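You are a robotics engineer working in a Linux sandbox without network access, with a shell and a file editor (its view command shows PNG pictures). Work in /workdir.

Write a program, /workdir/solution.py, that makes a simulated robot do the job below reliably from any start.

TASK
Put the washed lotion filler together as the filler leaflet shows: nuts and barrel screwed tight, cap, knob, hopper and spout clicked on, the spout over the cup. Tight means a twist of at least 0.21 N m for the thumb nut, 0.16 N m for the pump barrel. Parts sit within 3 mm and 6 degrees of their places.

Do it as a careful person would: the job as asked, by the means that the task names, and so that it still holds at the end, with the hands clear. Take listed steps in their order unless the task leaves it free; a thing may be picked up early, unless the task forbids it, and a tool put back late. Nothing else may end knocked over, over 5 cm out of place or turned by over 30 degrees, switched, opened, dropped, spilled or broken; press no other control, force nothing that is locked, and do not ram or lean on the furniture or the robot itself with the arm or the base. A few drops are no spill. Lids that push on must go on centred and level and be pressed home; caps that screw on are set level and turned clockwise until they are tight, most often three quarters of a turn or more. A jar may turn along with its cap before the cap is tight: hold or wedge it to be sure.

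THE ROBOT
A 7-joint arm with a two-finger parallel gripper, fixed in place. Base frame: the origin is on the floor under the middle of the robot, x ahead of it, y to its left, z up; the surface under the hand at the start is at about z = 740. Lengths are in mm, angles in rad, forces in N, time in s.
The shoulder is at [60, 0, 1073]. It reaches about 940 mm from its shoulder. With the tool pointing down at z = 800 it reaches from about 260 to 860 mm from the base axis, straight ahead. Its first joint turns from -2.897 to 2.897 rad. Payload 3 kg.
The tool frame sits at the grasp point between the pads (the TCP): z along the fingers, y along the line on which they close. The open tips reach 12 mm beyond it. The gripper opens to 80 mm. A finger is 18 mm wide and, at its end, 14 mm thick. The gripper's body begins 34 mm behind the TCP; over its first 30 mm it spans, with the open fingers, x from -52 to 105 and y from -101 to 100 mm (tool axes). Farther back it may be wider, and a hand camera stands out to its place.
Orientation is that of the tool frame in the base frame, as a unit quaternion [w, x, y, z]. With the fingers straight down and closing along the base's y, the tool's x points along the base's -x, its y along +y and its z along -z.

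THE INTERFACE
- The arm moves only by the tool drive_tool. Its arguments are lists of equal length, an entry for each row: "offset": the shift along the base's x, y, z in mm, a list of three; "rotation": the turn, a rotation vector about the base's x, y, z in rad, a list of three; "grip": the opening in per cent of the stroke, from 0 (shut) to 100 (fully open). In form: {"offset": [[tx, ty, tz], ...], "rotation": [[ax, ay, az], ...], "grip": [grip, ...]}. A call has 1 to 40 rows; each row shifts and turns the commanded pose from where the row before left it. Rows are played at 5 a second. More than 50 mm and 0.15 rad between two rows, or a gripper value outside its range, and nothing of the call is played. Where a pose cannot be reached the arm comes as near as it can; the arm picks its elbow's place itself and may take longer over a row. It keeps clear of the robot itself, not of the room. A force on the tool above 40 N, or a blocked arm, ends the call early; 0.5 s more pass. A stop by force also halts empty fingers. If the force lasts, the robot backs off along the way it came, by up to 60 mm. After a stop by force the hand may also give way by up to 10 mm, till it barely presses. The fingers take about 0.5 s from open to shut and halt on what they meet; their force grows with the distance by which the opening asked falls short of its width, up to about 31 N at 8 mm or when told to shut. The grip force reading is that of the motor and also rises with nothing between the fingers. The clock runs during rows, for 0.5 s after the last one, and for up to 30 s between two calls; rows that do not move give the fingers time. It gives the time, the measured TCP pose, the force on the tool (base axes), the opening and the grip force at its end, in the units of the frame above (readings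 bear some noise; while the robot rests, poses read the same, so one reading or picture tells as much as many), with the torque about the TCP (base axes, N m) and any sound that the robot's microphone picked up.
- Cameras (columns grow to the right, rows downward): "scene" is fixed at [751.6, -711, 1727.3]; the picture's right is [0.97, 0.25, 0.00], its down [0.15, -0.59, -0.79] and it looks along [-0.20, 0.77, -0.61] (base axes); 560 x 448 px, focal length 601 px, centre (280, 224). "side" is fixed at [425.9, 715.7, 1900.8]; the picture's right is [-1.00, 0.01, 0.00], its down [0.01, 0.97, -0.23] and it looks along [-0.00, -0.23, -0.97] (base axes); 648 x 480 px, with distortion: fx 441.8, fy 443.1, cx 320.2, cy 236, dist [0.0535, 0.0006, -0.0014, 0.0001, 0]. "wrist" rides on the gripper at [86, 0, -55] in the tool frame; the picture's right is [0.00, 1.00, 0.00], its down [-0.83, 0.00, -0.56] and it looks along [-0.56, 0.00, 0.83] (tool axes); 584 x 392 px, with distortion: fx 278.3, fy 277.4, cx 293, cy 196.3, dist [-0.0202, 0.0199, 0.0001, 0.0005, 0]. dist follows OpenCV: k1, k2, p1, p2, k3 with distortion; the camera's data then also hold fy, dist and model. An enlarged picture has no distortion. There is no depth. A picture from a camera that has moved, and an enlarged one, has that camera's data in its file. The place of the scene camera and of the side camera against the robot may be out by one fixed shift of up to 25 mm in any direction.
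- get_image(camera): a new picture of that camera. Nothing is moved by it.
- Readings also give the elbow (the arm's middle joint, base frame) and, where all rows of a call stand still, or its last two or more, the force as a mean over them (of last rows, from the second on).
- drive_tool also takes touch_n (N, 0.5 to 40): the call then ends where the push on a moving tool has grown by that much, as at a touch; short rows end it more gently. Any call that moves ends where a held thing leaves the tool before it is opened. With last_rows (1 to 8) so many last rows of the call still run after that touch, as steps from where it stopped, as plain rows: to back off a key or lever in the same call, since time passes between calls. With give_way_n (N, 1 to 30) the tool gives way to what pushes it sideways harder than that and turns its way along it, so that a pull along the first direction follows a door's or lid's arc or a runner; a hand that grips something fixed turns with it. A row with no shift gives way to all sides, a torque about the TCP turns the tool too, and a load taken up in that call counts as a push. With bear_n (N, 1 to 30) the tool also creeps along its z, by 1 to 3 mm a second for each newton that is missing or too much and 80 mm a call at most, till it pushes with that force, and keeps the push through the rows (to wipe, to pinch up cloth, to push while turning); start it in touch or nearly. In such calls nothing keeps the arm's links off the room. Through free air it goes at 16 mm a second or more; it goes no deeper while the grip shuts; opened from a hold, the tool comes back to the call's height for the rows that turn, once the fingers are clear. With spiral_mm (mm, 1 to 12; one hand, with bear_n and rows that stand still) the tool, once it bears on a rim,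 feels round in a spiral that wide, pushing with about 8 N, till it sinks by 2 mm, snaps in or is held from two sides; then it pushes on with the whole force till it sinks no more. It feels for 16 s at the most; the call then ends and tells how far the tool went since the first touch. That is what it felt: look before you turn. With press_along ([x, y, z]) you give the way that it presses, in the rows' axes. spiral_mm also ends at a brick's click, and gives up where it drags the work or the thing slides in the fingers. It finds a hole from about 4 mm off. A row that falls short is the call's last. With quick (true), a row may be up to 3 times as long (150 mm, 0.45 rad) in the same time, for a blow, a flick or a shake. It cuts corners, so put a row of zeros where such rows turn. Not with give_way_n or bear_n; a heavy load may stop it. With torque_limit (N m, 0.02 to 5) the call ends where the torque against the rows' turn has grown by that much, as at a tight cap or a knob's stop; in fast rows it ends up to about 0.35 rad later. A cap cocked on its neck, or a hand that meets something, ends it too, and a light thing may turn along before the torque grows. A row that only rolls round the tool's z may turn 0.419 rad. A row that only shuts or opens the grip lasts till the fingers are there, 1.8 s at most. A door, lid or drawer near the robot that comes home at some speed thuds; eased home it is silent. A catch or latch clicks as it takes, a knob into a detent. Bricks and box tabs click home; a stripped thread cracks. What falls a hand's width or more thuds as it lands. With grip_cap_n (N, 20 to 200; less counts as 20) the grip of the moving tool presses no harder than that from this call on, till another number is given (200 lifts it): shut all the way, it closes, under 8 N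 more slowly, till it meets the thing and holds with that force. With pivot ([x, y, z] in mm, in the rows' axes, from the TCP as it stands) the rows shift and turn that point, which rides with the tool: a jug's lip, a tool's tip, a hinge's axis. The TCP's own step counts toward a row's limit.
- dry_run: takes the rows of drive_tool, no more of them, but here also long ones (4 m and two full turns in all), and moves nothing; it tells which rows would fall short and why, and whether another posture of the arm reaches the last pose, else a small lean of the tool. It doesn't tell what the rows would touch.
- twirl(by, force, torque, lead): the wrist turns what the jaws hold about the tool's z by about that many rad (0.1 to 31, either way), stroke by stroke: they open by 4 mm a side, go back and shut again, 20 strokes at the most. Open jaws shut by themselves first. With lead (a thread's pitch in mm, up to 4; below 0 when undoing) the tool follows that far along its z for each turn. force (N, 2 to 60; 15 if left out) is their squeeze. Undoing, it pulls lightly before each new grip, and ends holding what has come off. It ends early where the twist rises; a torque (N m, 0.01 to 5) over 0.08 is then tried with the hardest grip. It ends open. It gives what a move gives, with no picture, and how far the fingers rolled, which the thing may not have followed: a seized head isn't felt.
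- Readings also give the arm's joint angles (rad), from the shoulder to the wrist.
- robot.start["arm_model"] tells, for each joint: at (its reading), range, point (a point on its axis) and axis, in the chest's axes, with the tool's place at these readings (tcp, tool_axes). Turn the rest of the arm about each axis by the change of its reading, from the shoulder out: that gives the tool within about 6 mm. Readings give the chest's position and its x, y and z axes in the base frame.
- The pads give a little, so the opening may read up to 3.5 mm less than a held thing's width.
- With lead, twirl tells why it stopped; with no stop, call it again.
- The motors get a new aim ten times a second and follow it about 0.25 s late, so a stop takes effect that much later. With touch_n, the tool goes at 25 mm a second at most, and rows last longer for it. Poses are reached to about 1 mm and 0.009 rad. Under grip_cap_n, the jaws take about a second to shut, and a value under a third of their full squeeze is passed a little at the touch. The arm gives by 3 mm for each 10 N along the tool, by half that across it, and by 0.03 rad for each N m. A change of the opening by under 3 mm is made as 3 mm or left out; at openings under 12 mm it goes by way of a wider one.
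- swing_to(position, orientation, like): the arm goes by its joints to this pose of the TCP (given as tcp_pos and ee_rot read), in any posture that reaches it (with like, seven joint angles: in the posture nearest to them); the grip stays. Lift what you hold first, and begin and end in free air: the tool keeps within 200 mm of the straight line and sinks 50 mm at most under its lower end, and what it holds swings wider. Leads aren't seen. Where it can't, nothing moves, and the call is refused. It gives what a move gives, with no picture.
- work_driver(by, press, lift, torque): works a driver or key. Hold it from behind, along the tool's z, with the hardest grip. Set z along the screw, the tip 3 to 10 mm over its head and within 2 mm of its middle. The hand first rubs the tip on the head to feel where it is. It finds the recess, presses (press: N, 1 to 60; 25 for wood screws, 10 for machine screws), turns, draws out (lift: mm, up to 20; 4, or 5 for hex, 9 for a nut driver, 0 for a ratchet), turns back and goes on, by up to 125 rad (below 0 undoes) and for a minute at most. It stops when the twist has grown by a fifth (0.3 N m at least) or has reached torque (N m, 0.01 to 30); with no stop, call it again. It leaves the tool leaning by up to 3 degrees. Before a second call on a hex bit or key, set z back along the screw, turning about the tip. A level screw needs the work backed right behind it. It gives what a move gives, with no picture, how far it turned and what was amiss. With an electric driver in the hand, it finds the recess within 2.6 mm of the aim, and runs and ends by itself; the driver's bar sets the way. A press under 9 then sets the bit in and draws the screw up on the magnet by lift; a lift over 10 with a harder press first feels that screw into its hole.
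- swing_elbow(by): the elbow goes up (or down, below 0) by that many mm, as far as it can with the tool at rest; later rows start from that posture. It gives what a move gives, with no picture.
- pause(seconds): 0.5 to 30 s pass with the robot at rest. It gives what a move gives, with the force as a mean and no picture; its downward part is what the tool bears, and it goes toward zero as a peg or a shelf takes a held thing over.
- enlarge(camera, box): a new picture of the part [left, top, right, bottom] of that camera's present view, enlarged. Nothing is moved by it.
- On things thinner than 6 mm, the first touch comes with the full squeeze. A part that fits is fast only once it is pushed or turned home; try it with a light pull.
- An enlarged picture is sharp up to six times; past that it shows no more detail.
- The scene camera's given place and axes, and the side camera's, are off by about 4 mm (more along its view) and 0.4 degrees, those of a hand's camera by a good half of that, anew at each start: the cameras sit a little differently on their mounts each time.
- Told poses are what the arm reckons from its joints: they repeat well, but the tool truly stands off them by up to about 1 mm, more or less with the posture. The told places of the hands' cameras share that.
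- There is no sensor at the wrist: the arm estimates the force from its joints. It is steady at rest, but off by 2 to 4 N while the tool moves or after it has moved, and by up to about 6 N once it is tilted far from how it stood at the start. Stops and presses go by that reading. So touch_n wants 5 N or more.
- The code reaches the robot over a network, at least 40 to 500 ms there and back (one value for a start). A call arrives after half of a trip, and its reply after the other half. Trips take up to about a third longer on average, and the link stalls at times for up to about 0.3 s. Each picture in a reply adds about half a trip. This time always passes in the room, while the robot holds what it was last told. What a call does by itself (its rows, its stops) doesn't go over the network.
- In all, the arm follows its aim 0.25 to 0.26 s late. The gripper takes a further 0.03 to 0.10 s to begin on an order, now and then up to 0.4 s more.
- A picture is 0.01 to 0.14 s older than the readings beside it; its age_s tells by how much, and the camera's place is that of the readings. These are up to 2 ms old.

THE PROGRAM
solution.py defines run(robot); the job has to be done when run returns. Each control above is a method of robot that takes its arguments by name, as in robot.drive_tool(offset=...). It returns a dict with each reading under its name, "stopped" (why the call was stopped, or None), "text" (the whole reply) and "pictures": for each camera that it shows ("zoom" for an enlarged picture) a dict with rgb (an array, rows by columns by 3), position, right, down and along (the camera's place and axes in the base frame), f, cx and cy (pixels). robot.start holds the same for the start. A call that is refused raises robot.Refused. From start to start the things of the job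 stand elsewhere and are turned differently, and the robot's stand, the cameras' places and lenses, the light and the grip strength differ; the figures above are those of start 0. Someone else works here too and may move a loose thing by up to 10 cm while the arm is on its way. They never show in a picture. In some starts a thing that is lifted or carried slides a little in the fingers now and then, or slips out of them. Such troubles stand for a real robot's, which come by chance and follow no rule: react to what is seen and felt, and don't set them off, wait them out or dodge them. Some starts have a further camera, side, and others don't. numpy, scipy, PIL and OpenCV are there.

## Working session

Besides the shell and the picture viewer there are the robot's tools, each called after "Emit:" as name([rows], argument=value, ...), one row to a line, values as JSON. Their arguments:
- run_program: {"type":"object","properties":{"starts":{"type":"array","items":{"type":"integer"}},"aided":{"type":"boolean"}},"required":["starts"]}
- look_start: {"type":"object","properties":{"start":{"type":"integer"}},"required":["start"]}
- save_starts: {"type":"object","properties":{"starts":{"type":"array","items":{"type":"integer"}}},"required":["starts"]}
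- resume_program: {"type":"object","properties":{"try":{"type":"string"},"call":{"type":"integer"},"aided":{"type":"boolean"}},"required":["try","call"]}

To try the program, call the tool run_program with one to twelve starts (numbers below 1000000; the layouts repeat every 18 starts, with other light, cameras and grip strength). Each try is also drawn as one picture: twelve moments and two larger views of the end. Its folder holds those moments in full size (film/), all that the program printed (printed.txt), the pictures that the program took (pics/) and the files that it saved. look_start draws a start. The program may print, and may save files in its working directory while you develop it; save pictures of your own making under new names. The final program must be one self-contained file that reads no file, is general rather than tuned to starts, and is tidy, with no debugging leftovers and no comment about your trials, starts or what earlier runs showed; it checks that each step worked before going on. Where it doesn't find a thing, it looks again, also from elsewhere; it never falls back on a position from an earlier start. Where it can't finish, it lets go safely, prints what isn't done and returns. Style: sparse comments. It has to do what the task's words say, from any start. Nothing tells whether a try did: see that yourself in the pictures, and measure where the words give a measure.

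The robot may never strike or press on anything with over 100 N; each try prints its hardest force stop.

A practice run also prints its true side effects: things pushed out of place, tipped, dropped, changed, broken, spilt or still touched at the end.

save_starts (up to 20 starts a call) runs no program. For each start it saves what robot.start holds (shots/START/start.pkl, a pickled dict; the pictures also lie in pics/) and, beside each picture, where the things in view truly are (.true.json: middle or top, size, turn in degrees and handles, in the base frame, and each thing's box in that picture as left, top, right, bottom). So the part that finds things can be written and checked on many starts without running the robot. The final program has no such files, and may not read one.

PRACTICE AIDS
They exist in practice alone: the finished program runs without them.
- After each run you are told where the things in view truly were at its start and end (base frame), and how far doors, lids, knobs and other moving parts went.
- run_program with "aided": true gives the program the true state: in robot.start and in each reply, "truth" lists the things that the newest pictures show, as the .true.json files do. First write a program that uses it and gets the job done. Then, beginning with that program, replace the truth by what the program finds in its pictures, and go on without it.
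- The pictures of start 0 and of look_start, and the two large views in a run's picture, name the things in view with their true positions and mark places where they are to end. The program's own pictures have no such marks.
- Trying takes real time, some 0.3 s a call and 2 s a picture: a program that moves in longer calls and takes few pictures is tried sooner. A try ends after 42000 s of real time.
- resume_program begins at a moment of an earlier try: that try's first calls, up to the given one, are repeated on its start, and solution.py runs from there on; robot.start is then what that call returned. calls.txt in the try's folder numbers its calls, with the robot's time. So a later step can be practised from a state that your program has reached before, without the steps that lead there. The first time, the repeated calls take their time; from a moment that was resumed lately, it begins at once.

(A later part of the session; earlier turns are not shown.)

```bash
cd /workdir && for r in 049_start128:696:703 049_start128:822:827 049_start128:921:932 049_start141:40:44 049_start145:806:810 049_start144:650:672; do IFS=: read a b c <<< $r; echo "## $a"; awk -F'[][ ]+' -v A=$b -v B=$c '$2>=A && $2<=B' runs/$a/log.txt | grep -v trim | sed -E 's/ +/ /g' | cut -c1-170; done;  awk -F'[][ ]+' '$2>=700 && $2<=830' runs/049_start144/log.txt | grep -E "tips|pressed|confirm|truth|!!" | sed -E 's/ +/ /g' | cut -c1-150
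```

```text
## 049_start128
[696 1619s] sight spout [402.28 378.96 794.84] z[ 7.35 -0.39 99.73] yaw105.0 moved [-0.14 -0.07 -0.58] score 0.86 seen 1.00
[701 1627s] gripped spout 7.8 25.6 off [ 0.41 0.74 -0.26] [-0.43 -0.26 -0.32]
[702 1629s] > drive_tool {} | ft_force: [1.5, 0.9, -0.3] opening: 0.0 stopped in row 7: the held thing left the tool; the commanded pose is now the measured one
[702 1629s] !! spout: the spout slipped out of the fingers
[703 1630s] > drive_tool {} | ft_force: [1.0, 0.5, -0.3] mean force: [0.96, 0.43, -0.52] opening: 0.0 heard: thud
## 049_start128
[822 1909s] sight spout [402.39 378.93 795.03] z[ 7.27 -1.49 99.72] yaw104.5 moved [-0.12 -0.02 -1. ] score 0.86 seen 1.00
[826 1916s] gripped spout 8.2 25.9 off [-0.43 0.52 0.73] [ 1.5 -0.44 0.32]
[827 1918s] > drive_tool {} | ft_force: [0.1, 0.2, 0.9] opening: 0.0 heard: thud stopped in row 7: the held thing left the tool; the commanded pose is now the measured on
[827 1918s] !! spout: the spout slipped out of the fingers
## 049_start128
[921 2127s] sight spout [402.36 378.95 795.04] z[ 7. -2.19 99.73] yaw103.2 moved [-0.16 -0.01 -0.47] score 0.86 seen 1.00
[925 2133s] gripped spout 8.2 25.4 off [-0.13 0.19 0.45] [1.23 1.51 1.53]
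[927 2135s] in hand spout [ 0.42 -0.08 0.19] [-0.39 -0.14 0.04] score 0.95 seen 0.87
[930 2150s] travel [391.57 316.36 889.05] tops [1006. 1006.] miss [0.74 0.29] astray 2
## 049_start141
[43 101s] gripped block 49.9 37.9 off [ 0.25 -0.61 0.35] [ 1.04 -1.05 -2. ]
[44 104s] > drive_tool {} | ft_force: [-0.5, -0.4, -2.0] opening: 0.0 stopped in row 7: the held thing left the tool; the commanded pose is now the measured one
[44 104s] !! block: the block slipped out of the fingers
## 049_start145
[809 1936s] gripped hopper 57.0 43.1 off [ 0.18 -0.64 -0.43] [-0.72 -0.12 0.63]
[810 1938s] > drive_tool {} | ft_force: [-0.6, 0.7, -1.6] opening: 0.0 stopped in row 7: the held thing left the tool; the commanded pose is now the measured one
[810 1938s] !! hopper: the hopper slipped out of the fingers
## 049_start144
[650 1722s] gripped spout 8.8 31.0 off [-0.43 -0.23 0.47] [-0.06 -3.02 -0.94]
[652 1724s] in hand spout [ 0.43 -0.06 0.12] [ 0.92 -1.15 0.28] score 0.95 seen 0.86
[655 1737s] travel [389.9 366.82 889.15] tops [963. 963.] miss [0.8 0.25] astray 6
[659 1744s] travel [500.56 402.87 919.15] tops [950. 950.] miss [0.83 0.38] astray 4
[660 1744s] target cover [ -1. -38. 20.] [110. -2. 50.] moved [ 1.63 -1.52 -0.45] yaw -45.99 score 0.86 seen 0.21
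[663 1751s] travel [392.21 403.3 888.71] tops [949. 949.] miss [0.37 0.38] astray 9
[664 1751s] in hand spout [ 0.21 -0.04 -0.03] [ 0.52 -0.22 0.2 ] score 0.96 seen 0.86
[667 1757s] sink gap -0.37 off [-0.05 -0.29] [ 0.7 -0.6 2.2]
[671 1763s] confirm spout [ 0.16 -0.66 0.69] [ 2.74 -0.17 -0.07] score 0.96 seen 1.00
[671 1763s] truth spout [401.0, 415.0, 826.0] [788.0, 864.0] yaw -46.0 tilt 5 
[672 1763s] confirm spout [ 0.17 -0.63 0.63] [ 2.74 -0.16 -0.1 ] score 0.95 seen 1.00
[672 1763s] truth spout [401.0, 415.0, 826.0] [788.0, 864.0] yaw -46.0 tilt 5 
[672 1763s] !! spout: the spout is not home
[708 1833s] truth spout [401.0, 415.0, 826.0] [788.0, 864.0] yaw -46.0 tilt 5 
[720 1890s] truth spout [401.0, 415.0, 826.0] [788.0, 864.0] yaw -46.0 tilt 5 
[720 1890s] confirm spout [-0.64 1.18 1.02] [ 4.42 -0.68 0.11] score 0.70 seen 0.93
[720 1890s] truth spout [401.0, 415.0, 826.0] [788.0, 864.0] yaw -46.0 tilt 5 
[721 1890s] confirm spout [-1.22 1.26 1.1 ] [ 4.68 0.19 -0.04] score 0.90 seen 0.94
[721 1890s] truth spout [401.0, 415.0, 826.0] [788.0, 864.0] yaw -46.0 tilt 5 
[721 1890s] !! spout: the spout is not home
[759 1988s] truth spout [401.0, 415.0, 826.0] [788.0, 864.0] yaw -46.0 tilt 5 
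[759 1988s] confirm spout [-1.16 1.54 1. ] [ 4.55 -0.01 -0.05] score 0.78 seen 0.93
[759 1988s] truth spout [401.0, 415.0, 826.0] [788.0, 864.0] yaw -46.0 tilt 5 
[760 1988s] confirm spout [-1.2 1.51 1.11] [ 4.66 0.19 -0.04] score 0.88 seen 0.94
[760 1988s] truth spout [401.0, 415.0, 826.0] [788.0, 864.0] yaw -46.0 tilt 5 
[760 1988s] confirm spout [-0.59 0.13 1.11] [ 4.7 0.23 -0.35] score 0.88 seen 0.93
[760 1988s] truth spout [401.0, 415.0, 826.0] [788.0, 864.0] yaw -46.0 tilt 5 
[760 1988s] !! spout: the spout is not home
[797 2087s] truth spout [401.0, 415.0, 826.0] [788.0, 864.0] yaw -46.0 tilt 5 
[810 2148s] truth spout [401.0, 415.0, 826.0] [788.0, 864.0] yaw -46.0 tilt 5 
[810 2148s] confirm spout [-0.08 -0.26 1.61] [ 4.6 0.11 -0.42] score 0.68 seen 0.88
[810 2148s] truth spout [401.0, 415.0, 826.0] [788.0, 864.0] yaw -46.0 tilt 5 
[818 2200s] tips touch 0.9 [-0.66 -0.37 -0.66]
[823 2207s] pressed 1.0 [-0.73 0.34 9.49] snap
[827 2213s] confirm spout [-1.01 0.71 -0.97] [-1.32 -0.05 -3.49] score 0.92 seen 0.86
[827 2213s] truth spout [401.0, 418.0, 827.0] [793.0, 861.0] yaw -49.0 tilt 0 
```

```bash
cd /workdir && wc -l src/*.py && cat src/00_head.py src/10_shape.py src/20_parts.py
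```

```text
   106 src/00_head.py
   155 src/10_shape.py
   132 src/20_parts.py
   204 src/30_fit.py
   111 src/35_find.py
   233 src/40_arm.py
   206 src/50_scene.py
   368 src/60_plan.py
   427 src/70_work.py
   196 src/80_job.py
  2138 total
"""Assemble the hand lotion filler in the order of its leaflet.

Every part is found by fitting its known shape to pictures of the wrist camera, gripped where
a model of the hand and arm has room, measured again in the fingers, and set down by feel.
"""
import contextlib
import copy
import functools
import itertools

import cv2
import numpy as np
from scipy.spatial import ConvexHull, cKDTree
from scipy.spatial.transform import Rotation

TABLE = 740.0
TRAY = TABLE + 5.0
EX, EY, EZ = np.eye(3)


class Failed(Exception):
    """A step did not work out."""


# Fits and plans that have nothing to go on end in one of the other errors.
TROUBLES = (Failed, ValueError, LookupError, ArithmeticError)


# ---------------------------------------------------------------- geometry

def unit(v):
    v = np.asarray(v, float)
    return v / np.maximum(np.linalg.norm(v, axis=-1, keepdims=True), 1e-12)


def rot(v):
    return Rotation.from_rotvec(np.asarray(v, float)).as_matrix()


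def rotvec(R):
    return Rotation.from_matrix(R).as_rotvec()


def pose(p=(0, 0, 0), R=np.eye(3)):
    T = np.eye(4)
    T[:3, :3], T[:3, 3] = R, p
    return T


def inv(T):
    return pose(-T[:3, :3].T @ T[:3, 3], T[:3, :3].T)


def apply(T, points):
    return np.asarray(points, float) @ T[:3, :3].T + T[:3, 3]


def shifted(T, d):
    return pose(T[:3, 3] + d, T[:3, :3])


def backed(tool, distance):
    return shifted(tool, -distance * tool[:3, 2])


def turned(T, w, about=None):
    """T turned by the rotation vector w about a point (its own origin by default)."""
    c = T[:3, 3] if about is None else np.asarray(about, float)
    R = rot(w)
    return pose(c + R @ (T[:3, 3] - c), R @ T[:3, :3])


def heading(angle):
    return np.array([np.cos(angle), np.sin(angle), 0.0])


def bearing(v):
    return float(np.arctan2(v[1], v[0]))


def wrap(angle):
    return (angle + np.pi) % (2 * np.pi) - np.pi


def angle_between(a, b):
    return float(np.arctan2(np.linalg.norm(np.cross(a, b)), np.dot(a, b)))


def tilt_of(T):
    return angle_between(T[:3, 2], EZ)


def swing(a, b):
    """The shortest rotation vector that takes direction a to direction b."""
    return unit(np.cross(a, b)) * angle_between(a, b)


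def across(axis):
    u = unit(np.cross(axis, EX if abs(axis[0]) < 0.9 else EY))
    return u, np.cross(axis, u)


def fingers_down(yaw, lean=0.0):
    """Tool axes with the camera looking towards yaw; lean > 0 swings the fingertips that way."""
    return rot(EZ * yaw) @ rot(-EY * lean) @ np.diag([-1.0, 1.0, -1.0])

# ---------------------------------------------------------------- shapes

SIDES = 20


class Shape:
    """A part as convex solids (for hiding and clearance) and as edges (for fitting).

    An edge of negative weight is the bright streak by which a polished tube shows from afar.
    From close by that streak can pass for an outline, so fits start from each of the turns.
    """

    def __init__(self, tint="grey"):
        self.tint, self.tints, self.bore, self.turns = tint, [], 0.0, (0.0,)
        self.faces = np.zeros((0, SIDES + 2, 4))
        self.skin = np.zeros((0, 3))
        self.edges = np.zeros((0, 7))
        self.limbs = []

    def paint(self, tint):
        self.tint = tint
        return self

    def _solid(self, normals, through, skin):
        self.tints.append(self.tint)
        planes = np.c_[normals, -np.sum(normals * through, axis=1)]
        self.faces = np.concatenate([self.faces, np.resize(planes, (1, SIDES + 2, 4))])
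        self.skin = np.concatenate([self.skin, skin])
        return self

    def line(self, a, b, weight=1.0, step=3.0):
        a, b = np.asarray(a, float), np.asarray(b, float)
        n = int(np.clip(np.linalg.norm(b - a) / step + 0.37, 3, 36))
        t = (np.arange(n)[:, None] + 0.5) / n
        rows = np.c_[a + t * (b - a), np.tile(unit(b - a), (n, 1)), np.full(n, weight)]
        self.edges = np.concatenate([self.edges, rows])
        return self

    def ring(self, centre, r, axis=EZ, weight=1.0):
        u, v = across(axis)
        n = 20 if r < 6.7 else 32 if r < 13.3 else 48
        t = np.arange(n)[:, None] * 2 * np.pi / n
        rows = np.c_[centre + r * (np.cos(t) * u + np.sin(t) * v), np.cos(t) * v - np.sin(t) * u, np.full(n, weight)]
        self.edges = np.concatenate([self.edges, rows])
        return self

    def outline(self, corners, weight=1.0):
        for a, b in zip(corners, corners[1:] + corners[:1]):
            self.line(a, b, weight)
        return self

    def cone(self, a, b, ra, rb, weight=1.0):
        a, b = np.asarray(a, float), np.asarray(b, float)
        axis, length = unit(b - a), np.linalg.norm(b - a)
        u, v = across(axis)
        t = np.arange(SIDES)[:, None] * 2 * np.pi / SIDES
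        out = np.cos(t) * u + np.sin(t) * v
        normals = np.vstack([unit(out * length + axis * (ra - rb)), -axis, axis])
        through = np.vstack([a + out * ra * np.cos(np.pi / SIDES), a, b])
        skin = [a + s * (b - a) + out[::1 if ra + rb > 13 else 2] * (ra + s * (rb - ra))
                for s in np.linspace(0, 1, int(length / 7) + 2)]
        if weight and length > 2.2:
            self.limbs.append((a, b, ra, rb, weight))
        return self._solid(normals, through, np.vstack(skin + [a, b]))

    def box(self, low, high, T=np.eye(4), weight=0.0):
        low, high = np.asarray(low, float), np.asarray(high, float)
        axes = [np.linspace(a, b, int((b - a) / 8) + 2) for a, b in zip(low, high)]
        grid = np.stack(np.meshgrid(*axes, indexing="ij"), -1).reshape(-1, 3)
        grid = grid[np.any((grid == low) | (grid == high), axis=1)]
        if weight:
            corners = [(low[0], low[1]), (high[0], low[1]), (high[0], high[1]), (low[0], high[1])]
            self.outline([(x, y, high[2]) for x, y in corners], weight)
            self.outline([(x, y, low[2]) for x, y in corners], weight * 0.3)
            if high[2] - low[2] > 12:
                for x, y in corners:
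                    self.line((x, y, low[2]), (x, y, high[2]), weight)
        normals = np.vstack([-np.eye(3), np.eye(3)]) @ T[:3, :3].T
        return self._solid(normals, apply(T, [low] * 3 + [high] * 3), apply(T, grid))

    def lathe(self, profile, at=(0, 0), limbs=1.0):
        """A body of revolution from rows of (radius, height, weight of the ring there)."""
        for (r0, z0, _), (r1, z1, _) in zip(profile, profile[1:]):
            if z1 > z0:
                self.cone((*at, z0), (*at, z1), r0, r1, limbs)
        for r, z, weight in profile:
            if weight:
                self.ring(np.array([*at, z]), r, weight=weight)
        return self

    def add(self, other, offset):
        self.faces = np.concatenate([self.faces, other.faces - np.eye(4)[3] * (other.faces[..., :3] @ offset)[..., None]])
        self.skin = np.concatenate([self.skin, other.skin + offset])
        self.edges = np.concatenate([self.edges, other.edges + np.r_[offset, np.zeros(4)]])
        self.limbs += [(a + offset, b + offset, *rest) for a, b, *rest in other.limbs]
        return self

    def contour(self, eye):
        """Edge points, tangents and weights, with the outlines of round sides seen from eye."""
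        sides = Shape()
        for a, b, ra, rb, weight in self.limbs:
            axis, length = unit(b - a), np.linalg.norm(b - a)
            h = (eye - a) @ axis
            out = eye - a - h * axis
            c = (ra + (rb - ra) * h / length) / max(np.linalg.norm(out), 1e-6)
            if abs(c) < 0.98:
                out = unit(out)
                side = np.sqrt(1 - c * c) * np.cross(axis, out)
                streak = weight < 0 and np.linalg.norm(eye - a) > 260
                for d in (c * out + side, c * out - side):
                    sides.line(a + ra * d, b + rb * d, weight if weight > 0 else 0.2 if streak else 0.7, step=2.0)
                if streak:
                    sides.line(a + ra * out, b + rb * out, weight, step=2.0)
        return np.concatenate([self.edges, sides.edges])

    def crossings(self, points, eye, grow=-0.25):
        """For each solid, the share of each point's way to eye at which it leaves the solid, or 0."""
        shares = np.zeros((len(self.faces), len(points)))
        for k, planes in enumerate(self.faces):
            at = points @ planes[:, :3].T + planes[:, 3] - grow
            end = planes[:, :3] @ eye + planes[:, 3] - grow
            t = at / np.where(at == end, 1e-9, at - end)
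            enter = np.where(at > 0, np.where(end > 0, 2.0, t), 0.0).max(axis=1)
            leave = np.where((at <= 0) & (end > 0), t, 1.0).min(axis=1)
            shares[k] = leave * (enter < leave)
        return shares

    def hides(self, points, eye, grow=-0.25):
        return self.crossings(points, eye, grow).any(axis=0)

    def hull(self):
        return ConvexHull(self.skin).equations

    def middle(self):
        return (self.skin.min(axis=0) + self.skin.max(axis=0)) / 2

    def balance(self):
        return self.skin.mean(axis=0)

    def rested(self, T, floor):
        """The pose T tipped onto the side that is under its middle, and set down at the height floor."""
        normals = self.hull[:, :3]
        side = normals[np.argmax(normals @ T[2, :3] / (normals @ self.balance + self.hull[:, 3]))]
        T = turned(T, swing(T[:3, :3] @ side, -EZ), apply(T, self.middle))
        return shifted(T, EZ * (floor - apply(T, self.skin)[:, 2].min()))

    def distance(self, points):
        """A lower bound on each point's distance from the shape, below zero inside it."""
        flat = self.faces.reshape(-1, 4).astype(np.float32)
        d = flat[:, :3] @ np.asarray(points, np.float32).T + flat[:, 3:]
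        return d.reshape(len(self.faces), SIDES + 2, -1).max(axis=1).min(axis=0)

# ---------------------------------------------------------------- the parts (mm; origin under the middle, z up)

STUD_X, PORT_X, ROW_Y = 100.0, 55.0, 40.0
RING = np.array([55.0, -35.0])
PLATE = 11.0


def base_shape():
    s = Shape("white").box([-125, -75, 0], [125, 75, 9.4])
    s.outline([(-124.4, -74.4, 9.7), (124.4, -74.4, 9.7), (124.4, 74.4, 9.7), (-124.4, 74.4, 9.7)], 0.4)
    s.outline([(-100, -60, 11.1), (0, -60, 11.1), (0, -30, 11.1), (-100, -30, 11.1)])
    for x in (-STUD_X, STUD_X):
        s.lathe([(4, 10, 0), (4, 73.5, 0.3), (2.75, 75, 0.6)], (x, ROW_Y))
    for r, z, weight in ((26.4, 15.3, 0.7), (27.2, 16.6, 0.7), (30.5, 16.6, 0.7)):
        s.ring(np.array([*RING, z]), r, weight=weight)
    s.skin = np.vstack([s.skin, s.edges[-48:, :3]])
    return s


def strip_shape(tint, height, holes):
    s = Shape(tint).box([-115, -25, 0], [115, 25, height], weight=1.0)
    for x, r in holes:
        for side in {x, -x}:
            s.ring(np.array([side, 0, height]), r)
    return s


def cover_shape():
    s = strip_shape("white", 10.4, [(STUD_X, 4.6)])
    for tint, x, r, top in (("green", -PORT_X, 12, 22.5), ("grey", 0, 14.1, 22.5), ("gold", PORT_X, 8, 26.5)):
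        s.paint(tint).lathe([(r, 10.4, 0.5), (r, top - 1.2, 0.3), (r - 1, top, 0.3), (3.7, top, 1)], (x, 0))
    return s


def barrel_shape():
    s = Shape().lathe([(18.7, 0, 1), (18.7, 16, 0)])
    s.bore = 16.3
    s.paint("cream").lathe([(19, 16, 1), (19, 94.3, 0.7), (15.7, 95, 0.3), (14.4, 93.8, 0.5)])
    for z in range(28, 79, 10):
        s.ring(EZ * z, 19.05, weight=0.4)
    return s.ring(np.zeros(3), 15.2, weight=0.5)


def spout_shape():
    s = Shape("brass").lathe([(12, 0, 1), (12, 30.1, 1), (4.8, 34.6, 0.3)], limbs=1.5)
    s.balance, s.turns = np.array([0, -14, 25.0]), (0.0, -0.05, 0.05, -0.11, 0.11)
    s.ring(np.zeros(3), 8.6, weight=0.4).paint("grey")
    quarter = np.linspace(0, np.pi / 2, 4)
    path = [(0, 0, 34.6)] + [(0, 12.5 * (np.cos(t) - 1), 49.6 + 12.5 * np.sin(t)) for t in quarter]
    path += [(0, -62.5 - 12.5 * np.sin(t), 49.6 + 12.5 * np.cos(t)) for t in quarter] + [(0, -75, 36)]
    for a, b in zip(path, path[1:]):
        s.cone(a, b, 4.5, 4.5, -1.5)
    return s.ring(np.array([0, -75, 36.0]), 4.5)


def tray_shape():
    s = Shape().box([-142, -157, -2], [142, 157, 3])
    s.skin = s.skin[:0]
    for side in (1, -1):
        T = pose(R=np.diag([side, side, 1.0]))
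        s.box([142, -160, 8.5], [145, 160, 9], T).box([-145, 157, 8.5], [145, 160, 9], T)
        for x, y in ((144.6, 159.5), (141.7, 156.6)):
            s.line((side * x, -148, 9.3), (side * x, 148, 9.3)).line((-133, side * y, 9.3), (133, side * y, 9.3))
    return s


def rack_shape():
    """The pegs and the piston's socket on one of the trays."""
    s = Shape()
    for at, r, top in (((92, 114), 7.5, 19), ((-92, 110), 11, 18), ((0, 10), 17, 13)):
        s.lathe([(r, 5, 0), (r, top, 1)], at)
    return s


def lathe(tint, *profile):
    return Shape(tint).lathe(profile)


SHAPES = {
    "base": base_shape(),
    "block": strip_shape("white", 28, [(STUD_X, 4.7), (PORT_X, 12), (0, 6.9)]),
    "valve": lathe("blue", (10.3, 0, 0), (11.3, 2, 0.6), (11.3, 7, 1), (6, 9, 1), (6, 28, 0.6), (5.1, 29, 0.6)),
    "gasket": strip_shape("red", 4.1, [(STUD_X, 4.6), (PORT_X, 7.9), (0, 7.9)]),
    "cover": cover_shape(),
    "nut": lathe("black", (10, 0, 0), (10, 5, 0), (14.7, 5.3, 0.3), (14.7, 16, 0.3), (14.25, 17, 0.8), (4.4, 17, 1.5)),
    "barrel": barrel_shape(),
    "piston": lathe("grey", (14, 0, 0.3), (14, 18.7, 1), (5, 18.7, 0.3), (5, 133.8, 0.5), (3.8, 135, 1)),
    "cap": lathe("black", (20.1, 0, 0.7), (22.5, 0, 1), (22.5, 17, 0.6), (21.6, 18, 0.6), (5.75, 18, 1.5)),
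    "collar": lathe("gold", (12, 0, 1), (12, 16.1, 1), (6.35, 16.1, 1)),
    "knob": lathe("red", (10, 0, 0.2), (10, 11.4, 0), (16, 11.4, 1), (16, 23.4, 1), (13.25, 27, 1)),
    "cup": lathe("grey", (25.5, 0, 1), (25.9, 22, 1), (23.8, 22, 1)),
    "spout": spout_shape(),
    "hopper": lathe("green", (16, 0, 1), (16, 16, 0)).paint("grey").lathe([(16, 16, 1), (29, 42, 0), (29, 110, 0.4), (27.8, 110, 1.6)]),
    "lid": lathe("green", (27, 0, 0), (27, 7, 0), (29.5, 7, 0.5), (29.5, 10.3, 1), (9, 14, 0.6), (9, 29, 0.6), (8, 30, 0.6)),
    "tray": tray_shape(),
    "rack": rack_shape(),
    "rails": Shape().box([-88, -82, 5], [-76, 82, 13]).box([76, -82, 5], [88, 82, 13]),
}
# The parts that go over both studs, with the heights of their undersides and tops in the stack.
STRIPS = {"block": (PLATE, 39), "gasket": (39, 43.1), "cover": (43.1, 53.5)}
FIXTURES = ("tray 1", "tray 2", "rack", "rails")
# How many turns about its axis leave a part looking the same; the round ones are tried in 24.
SYMMETRY = {**dict.fromkeys(SHAPES, 24), "base": 1, "cover": 1, "spout": 1, "block": 2, "gasket": 2, "tray": 2}

# The hand in tool axes: low corner, high corner, pitch about the box's middle.
HAND = [((-21, -102, -52), (21, 102, -35), 0), ((-25, -103, -70), (25, 103, -52), 0),
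        ((-29, -103, -88), (29, 103, -70), 0), ((-32, -103, -127), (32, 103, -88), 0),
        ((-44, -44, -165), (44, 44, -102), 0), ((-32, -105, -150), (32, 105, -100), 0),
        ((-53, -17, -89), (-25, 17, -46), 0), ((81, -13, -79), (107, 13, -53), -0.6),
        ((27, -6, -87), (93, 6, -75), -0.44)]
FINGER = [((-9, 0, -7), (9, 14.5, 12)), ((-10.5, 7, -13), (10.5, 19, -5)),
          ((-10.5, 10, -22), (10.5, 25, -13)), ((-10.5, 1, -40), (10.5, 27, -22))]


@functools.lru_cache(None)
def finger_shape(opening):
    s = Shape()
    for side in (1, -1):
        for low, high in FINGER:
            s.box(low, high, pose([0, side * opening / 2, 0], np.diag([side, side, 1.0])))
    return s


def pad_shape(opening):
    """The edges of the finger pads that the wrist camera sees."""
    s = Shape()
    for side in (1, -1):
        for a, b in (((8.5, 9.4, -5.8), (8.5, 9.4, 7.7)), ((8.5, 3, 8.7), (8.5, 12, 8.7)),
                     ((-8.5, 3, -6.8), (-8.5, 7, -6.8)), ((7.5, 8.05, -6.8), (-7.5, 8.05, -6.8))):
            s.line(*(np.array([x, side * (opening / 2 + y), z + 1.3]) for x, y, z in (a, b)), step=0.7)
    return s
```

```bash
cd /workdir && cat src/30_fit.py src/35_find.py
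```

```text
# ---------------------------------------------------------------- fitting shapes to pictures

LINEAR = (((np.arange(256) + 14) / 269) ** 2.4).astype(np.float32)


class View:
    """One undistorted picture of the wrist camera, with the tool pose at which it was taken."""

    def __init__(self, picture, tool, mount, opening):
        self.rgb = np.ascontiguousarray(picture["rgb"])
        self.f = float(picture["f"])
        self.centre = np.array([picture["cx"], picture["cy"]], float) - 0.5
        self.size = np.array(self.rgb.shape[1::-1])
        self.tool, self.mount, self.opening, self.loads = tool, mount, opening, []
        self.light = cv2.GaussianBlur(LINEAR[self.rgb], (0, 0), 0.9)

    @property
    def camera(self):
        return self.tool @ self.mount

    def project(self, points):
        v = apply(inv(self.camera), points)
        return self.centre + self.f * v[..., :2] / np.maximum(v[..., 2:], 1e-3)

    def scale(self, point):
        """Pixels per millimetre at a point."""
        return self.f / max(apply(inv(self.camera), point)[2], 20.0)

    def inside(self, pixels, margin=2):
        return np.all((pixels > margin) & (pixels < self.size - 1 - margin), axis=-1)

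    def rays(self, pixels):
        pixels = np.asarray(pixels, float)
        v = np.concatenate([(pixels - self.centre) / self.f, np.ones(pixels.shape[:-1] + (1,))], -1)
        return v @ self.camera[:3, :3].T

    def on_plane(self, pixels, z):
        eye, d = self.camera[:3, 3], self.rays(pixels)
        return eye + d * (z - eye[2]) / np.minimum(d[..., 2:], -1e-3)

    def hidden(self, points, others=(), fingers=True):
        eye = self.camera[:3, 3]
        hidden = ~self.inside(self.project(points))
        blockers = [(shape, T, 0.6) for shape, T in others] + [(shape, self.tool @ T, 1.5) for shape, T in self.loads]
        if fingers:
            blockers.append((finger_shape(round(self.opening)), self.tool, 0.8))
        for shape, T, grow in blockers:
            back = inv(T)
            hidden |= shape.hides(apply(back, points), apply(back, eye), grow)
        return hidden


def sample(image, pixels):
    """Bilinear samples of an image at an array of pixel places."""
    flat = np.ascontiguousarray(pixels, np.float32).reshape(-1, 2)
    n = len(flat)
    if not n:
        return np.zeros(pixels.shape[:-1] + image.shape[2:], image.dtype)
    grid = np.resize(flat, (n // 512 + 1, 512, 2))
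    out = cv2.remap(image, grid, None, cv2.INTER_LINEAR, borderMode=cv2.BORDER_REPLICATE)
    return out.reshape((-1,) + image.shape[2:])[:n].reshape(pixels.shape[:-1] + image.shape[2:])


class Trace:
    """The visible edge points of a shape in one view, and the picture's edges next to them."""

    def __init__(self, view, shape, T, others=(), fingers=True):
        self.view = view
        eye = apply(inv(T), view.camera[:3, 3])
        rows = shape.contour(eye)
        rows = rows[~shape.hides(rows[:, :3], eye)]
        rows[:, 6] *= np.linalg.norm(np.cross(rows[:, 3:6], unit(eye - rows[:, :3])), axis=1)
        self.total = np.abs(rows[:, 6]).sum()
        rows = rows[~view.hidden(apply(T, rows[:, :3]), others, fingers)]
        self.points, self.weight, self.streak = rows[:, :3], np.abs(rows[:, 6]), rows[:, 6] < 0
        self.pixels = view.project(apply(T, self.points))
        self.along = unit(view.project(apply(T, self.points + 0.1 * rows[:, 3:6])) - self.pixels)
        self.normal, self.stride = self.along[:, ::-1] * [1, -1], np.where(self.streak, 3.0, 1.0)
        self.scale = view.scale(apply(T, shape.edges[:, :3].mean(axis=0)))

    def profile(self, reach):
        """Slope of the light, and its contrast, along each normal from -reach to reach strides."""
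        s = np.arange(-reach - 1, reach + 2)[None, :, None, None] * self.stride[:, None, None, None]
        t = np.array([-2.0, 0.0, 2.0])[None, None, :, None]
        places = self.pixels[:, None, None] + s * self.normal[:, None, None] + t * self.along[:, None, None]
        light = sample(self.view.light, places).mean(axis=2)
        slope = (light[:, 2:] - light[:, :-2]) / 2
        level = light[:, 1:-1] * 0.7 + light[:, 1:-1].mean(axis=-1, keepdims=True) * 0.3 + 0.004
        slope, contrast = np.linalg.norm(slope, axis=-1), 56 * np.linalg.norm(slope / level ** 0.78, axis=-1)
        if self.streak.any():
            beside = np.array([-4.0, -1.3, 0, 1.3, 4.0])[:, None] * self.scale * self.normal[self.streak, None, None]
            light = np.log(sample(self.view.light, places[self.streak, 1:-1, 1:2] + beside).mean(axis=-1) + 0.02)
            slope[self.streak] = light @ [-0.5, 0.33, 0.34, 0.33, -0.5]
            contrast[self.streak] = 25 * (light[..., 1:4].mean(axis=-1) - light[..., [0, 4]].max(axis=-1))
        return slope, contrast

    def search(self, reach):
        """Keep the three best edges within reach (pixels) of each point."""
        reach = int(np.ceil(reach)) + 1
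        g, contrast = self.profile(reach)
        left, mid, right = g[:, :-2], g[:, 1:-1], g[:, 2:]
        peak = np.where((mid > left) & (mid >= right) & (contrast[:, 1:-1] > 1.5), contrast[:, 1:-1], 0.0)
        fine = 0.5 * (left - right) / np.minimum(left - 2 * mid + right, -1e-9)
        place = np.arange(1 - reach, reach) + np.clip(fine, -0.5, 0.5)
        best = np.argsort(-peak, axis=1)[:, :3]
        strength = np.take_along_axis(peak, best, 1)
        self.found = np.take_along_axis(place, best, 1)
        self.trust = strength / (strength + 4) * np.sqrt(strength / np.maximum(strength[:, :1], 1e-6))

    def offsets(self, T):
        moved = self.view.project(apply(T, self.points))
        return np.sum((moved - self.pixels) * self.normal, axis=1) / self.stride

    def match(self, offsets, width):
        """Each point's miss to its likeliest edge, and the weight of that match."""
        miss = self.found - offsets[:, None]
        likely = self.trust / (1 + (miss / width) ** 2) ** 2
        k = np.argmax(likely, axis=1)[:, None]
        return np.take_along_axis(miss, k, 1)[:, 0], np.take_along_axis(likely, k, 1)[:, 0] * self.weight


def settle(traces, offsets_at, slack, start, width, rounds=4):
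    """Robust Gauss-Newton on parameters x, each held to zero as tightly as its slack says."""
    x, slack = np.array(start, float), np.asarray(slack, float)
    free = np.flatnonzero(slack > 0)
    here = offsets_at(x)
    steps = np.minimum(slack, 1.0) * 1e-3
    slopes = [offsets_at(x + steps[k] * np.eye(len(x))[k]) for k in free]
    J = [np.stack([(s[i] - here[i]) / steps[k] for k, s in zip(free, slopes)], 1) for i in range(len(traces))]
    dx = np.zeros(len(free))
    for _ in range(rounds):
        H, g = np.diag(1 / slack[free] ** 2), -(x[free] + dx) / slack[free] ** 2
        for trace, at, j in zip(traces, here, J):
            miss, weight = trace.match(at + j @ dx, max(width * trace.scale, 0.8))
            weight = weight * 0.25 / (1 + (0.12 * trace.scale) ** 2)
            H, g = H + (j.T * weight) @ j, g + j.T @ (weight * miss)
        dx = dx + np.linalg.solve(H, g)
    x[free] += dx
    return x


class Fit:
    def __init__(self, T, score, seen):
        self.T, self.score, self.seen = T, score, seen


def nudge(T, x, centre, axes=np.eye(3)):
    return shifted(turned(T, axes @ x[3:6], centre), axes @ x[:3])


def judge(shape, T, views, others=(), fingers=True):
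    """The share of the shape's visible edges that the pictures bear out, and how much is visible."""
    hit = count = total = 0.0
    for view in views:
        trace = Trace(view, shape, T, others, fingers)
        total += trace.total
        if len(trace.points):
            width = max(0.45 * trace.scale, 1.45)
            trace.search(2 * width)
            near = np.exp(-0.5 * (trace.found / width) ** 2) * np.minimum(trace.trust / 0.55, 1.0)
            hit += near.max(axis=1) @ trace.weight
            count += trace.weight.sum()
    return Fit(T, hit / max(count, 12.0), count / max(total, 1e-6))


def fit_shape(shape, T, views, slack, others=(), reach=(3.0, 1.5, 0.8, 0.5), axes=np.eye(3), centre=None, hop=0.0):
    """Refine the pose T; slack says how far it may shift (mm) and turn (rad) along axes.

    A poor fit is begun anew from a hop to each side.
    """
    centre = apply(T, shape.edges[:, :3].mean(axis=0)) if centre is None else centre

    def refine(T, x=np.zeros(6), reach=reach):
        for r in reach:
            traces = [Trace(view, shape, nudge(T, x, centre, axes), others) for view in views]
            traces = [t for t in traces if len(t.points) > 5]
            if not traces:
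                break
            for t in traces:
                t.search(max(1.3 * r * t.scale, 2.5))
            x = settle(traces, lambda x: [t.offsets(nudge(T, x, centre, axes)) for t in traces], slack, x, 0.6 * r)
        return judge(shape, nudge(T, x, centre, axes), views, others)

    fits = [refine(T @ pose(R=rot(EZ * turn))) for turn in shape.turns]
    if hop and max(fit.score for fit in fits) < 0.75:
        fits += [refine(T, side * hop * np.eye(6)[k], reach[-3:]) for k in range(3) if slack[k] >= 1 for side in (1, -1)]
    return max(fits, key=lambda fit: fit.score + 0.02 * (fit is fits[0]))


def calibrate(mount, views):
    """Correct the camera's mount, which all views share, by views of the finger pads; tells how well they fit."""
    first, x = mount.copy(), np.zeros(6)

    def offsets(x, traces):
        mount[:] = nudge(first, x, first[:3, 3])
        return [trace.offsets(trace.view.tool) for trace in traces]

    for r in (5, 3, 2, 1.2, 0.8, 0.5, 0.35):
        traces = [Trace(view, pad_shape(view.opening), view.tool, fingers=False) for view in views]
        for t in traces:
            t.search(max(1.3 * r * t.scale, 2.5))
        x = settle(traces, lambda x: offsets(x, traces), [3.0] * 3 + [0.005] * 3, x, 0.6 * r)
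        offsets(x, [])
    return np.mean([judge(pad_shape(view.opening), view.tool, [view], fingers=False).score for view in views])
# ---------------------------------------------------------------- finding parts anywhere in a picture

# Ranges of log(red / green), log(blue / green) and brightness.
TINTS = {"grey": ((-0.13, 0.06), (-0.08, 0.15), (0.0, 1.0)), "white": ((-0.1, 0.06), (-0.07, 0.09), (0.7, 1.0)),
         "black": ((-0.13, 0.06), (-0.04, 0.16), (0.0, 0.55)), "cream": ((-0.05, 0.09), (-0.25, -0.04), (0.45, 1.0)),
         "gold": ((0.0, 0.3), (-2.0, -0.2), (0.3, 1.0)), "red": ((0.28, 2.0), (-0.22, 0.15), (0.3, 1.0)),
         "green": ((-2.0, -0.2), (-2.0, -0.07), (0.2, 1.0)), "blue": ((-2.0, -0.18), (0.15, 2.0), (0.4, 1.0)),
         "brass": ((0.0, 0.6), (-4.0, -0.48), (0.25, 1.0))}


class Features:
    """A picture from above as edge pixels, a field of edge directions (complex, angles doubled), and colours."""

    def __init__(self, view):
        self.view = view
        shade = view.light ** (1 / 2.4)
        self.colour = np.dstack([np.log(shade[..., [0, 2]] / shade[..., 1:2]), shade.max(axis=2)])
        gx, gy = (cv2.Sobel(np.log(shade + 0.15), cv2.CV_32F, *order) / 8 for order in ((1, 0), (0, 1)))
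        field = -((gx - 1j * gy) ** 2).sum(axis=2) * np.exp(2j * bearing(view.camera[:3, 0]))
        field, size = np.dstack([field.real, field.imag]).astype(np.float32), np.abs(field)[..., None].astype(np.float32)
        self.field = cv2.GaussianBlur(field / (size + 0.02 ** 2), (0, 0), 1.0)
        self.field[[0, -1]] = self.field[:, [0, -1]] = 0
        ys, xs = np.nonzero(cv2.Canny(np.int16(gx * 2000), np.int16(gy * 2000), 36, 60))
        gentle = cv2.GaussianBlur(field / np.sqrt(size + 1e-9), (0, 0), 2.5)[ys, xs] @ [1, 1j]
        strongest = np.argsort(-np.abs(gentle))[:12000:2]
        self.pixels, self.yaws = np.c_[xs, ys][strongest], np.angle(gentle[strongest]) / 2

    def at(self, image, points, rows):
        """Samples of the image at points laid out at each row's place and yaw."""
        x, y, z = points.T
        o = np.zeros(len(points))
        terms = np.array([[o + 1, o, o], [o, o + 1, o], [o, o, o + 1], [x, y, o], [-y, x, o], [o, o, z]])
        camera = self.view.camera
        terms = np.einsum("kim,ij->kjm", terms, camera[:3, :3]).reshape(6, -1).astype(np.float32)
        factors = np.c_[rows[:, :3] - camera[:3, 3], np.cos(rows[:, 3]), np.sin(rows[:, 3]), np.ones(len(rows))]
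        u, v, w = np.split(factors.astype(np.float32) @ terms, 3, axis=1)
        w = np.float32(self.view.f) / np.maximum(w, 1)
        cx, cy = np.float32(self.view.centre)
        return cv2.remap(image, u * w + cx, v * w + cy, cv2.INTER_LINEAR, borderMode=cv2.BORDER_REPLICATE)


class Pattern:
    """What a part looks like from above when it rests in a certain way."""

    def __init__(self, kind, R):
        shape = SHAPES[kind]
        rest = pose(-R @ shape.middle, R)
        self.rest = rest = shape.rested(rest, 0.0) if R[2, 2] < 0.9 else np.eye(4)
        self.symmetry = SYMMETRY[kind] if abs(R[2, 2]) > 0.9 else 1
        skin = apply(rest, shape.skin)
        eye = apply(inv(rest), skin.mean(axis=0) + EZ * 500)
        rows = shape.contour(eye)
        rows = rows[~shape.hides(rows[:, :3], eye)]
        rows[:, 6] = np.where(rows[:, 6] < 0, 0.8, rows[:, 6])
        points, along = apply(rest, rows[:, :3]), rows[:, 3:6] @ rest[:3, :3].T
        total = np.cumsum(rows[:, 6] * (np.abs(along[:, 2]) < 0.7))
        chosen = np.searchsorted(total, (np.arange(80) + 0.5) / 80 * total[-1])
        self.points, self.yaws = points[chosen], np.arctan2(along[chosen, 1], along[chosen, 0])
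        strong = np.flatnonzero(rows[chosen, 6] >= 0.9 * rows[chosen, 6].max())
        self.anchors = strong[np.linspace(0, len(strong) - 1, 2 if self.symmetry > 2 else 7).astype(int)]
        ground = np.random.default_rng(0).uniform(skin.min(axis=0), skin.max(axis=0), (1500, 3)) * [1, 1, 0] - EZ
        shares = shape.crossings(apply(inv(rest), ground), eye, -1.3)
        spots = ground + shares.max(axis=0)[:, None] * (apply(rest, eye) - ground)
        walls = np.linalg.norm(apply(inv(rest), spots)[:, :2], axis=1) > shape.bore
        tints = np.where(shares.any(axis=0) & walls, np.array(shape.tints)[shares.argmax(axis=0)], "")
        groups = [np.resize(np.flatnonzero(tints == tint), 6) for tint in sorted(set(tints) - {""})]
        self.spots = spots[np.concatenate(groups)]
        self.ranges = np.array([TINTS[tint] for tint in tints[np.concatenate(groups)]])

    def tinted(self, features, rows):
        """How well the colours agree with the part laid at each row's place and yaw, from 0 to 1."""
        colour = features.at(features.colour, self.spots, rows)
        beyond = np.maximum(self.ranges[..., 0] - colour, colour - self.ranges[..., 1]) / [0.1, 0.1, 0.2]
        return np.clip(1 - beyond.max(axis=2), 0, 1).reshape(len(rows), -1, 6).mean(axis=2).prod(axis=1)

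    def edged(self, features, rows, every=1):
        """How well the edges agree, likewise."""
        field = features.at(features.field, self.points[::every], rows).view(np.complex64)[..., 0]
        return np.real((field * np.exp(-2j * self.yaws[::every]).astype(np.complex64)).mean(axis=1) * np.exp(-2j * rows[:, 3]))

    def proposals(self, features, floor):
        """Rows of place, yaw, colour score and score: each edge pixel proposes the part with an edge there."""
        found = []
        for (x, y, z), yaw in zip(self.points[self.anchors], self.yaws[self.anchors]):
            on, yaws = features.view.on_plane(features.pixels, floor + z), features.yaws - yaw
            back = (x + 1j * y) * np.exp(1j * yaws)
            rows = np.vstack([np.c_[on - np.c_[side * back.real, side * back.imag, z + 0 * yaws], yaws + turn]
                              for side, turn in ((1, 0), (-1, np.pi))])
            found.append(rows[np.argsort(-self.edged(features, rows, 7))[:200]])
        rows = np.vstack(found)
        tinted = 0.3 + 0.7 * self.tinted(features, rows)
        return np.c_[rows, tinted, tinted * self.edged(features, rows)]

    def peaks(self, pictures, floor):
        """Poses with their colour scores and scores, from the likeliest on."""
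        rows = np.vstack([self.proposals(features, floor) for features in pictures])
        rows = rows[np.argsort(-rows[:, 5])]
        while len(rows) and rows[0, 5] > 0.25:
            yield pose(rows[0, :3], rot(EZ * rows[0, 3])) @ self.rest, rows[0, 4], rows[0, 5]
            alike = np.abs(wrap((rows[:, 3] - rows[0, 3]) * self.symmetry)) < 0.4 * self.symmetry
            rows = rows[~alike | (np.linalg.norm(rows[:, :2] - rows[0, :2], axis=1) > 12)]


@functools.lru_cache(None)
def patterns(kind, usual):
    """The ways in which a part is usually found, or else those in which it may have fallen."""
    tips = [0, 1, -1] if kind == "spout" else [0, 1] if kind in ("barrel", "hopper") else [0]
    if not usual:
        tips = [] if kind in ("base", "tray", "spout", "gasket") else [2] if len(tips) > 1 else [1, 2]
    axis = EX if kind in STRIPS else EY
    return [Pattern(kind, rot(axis * tip * np.pi / 2)) for tip in tips]
```

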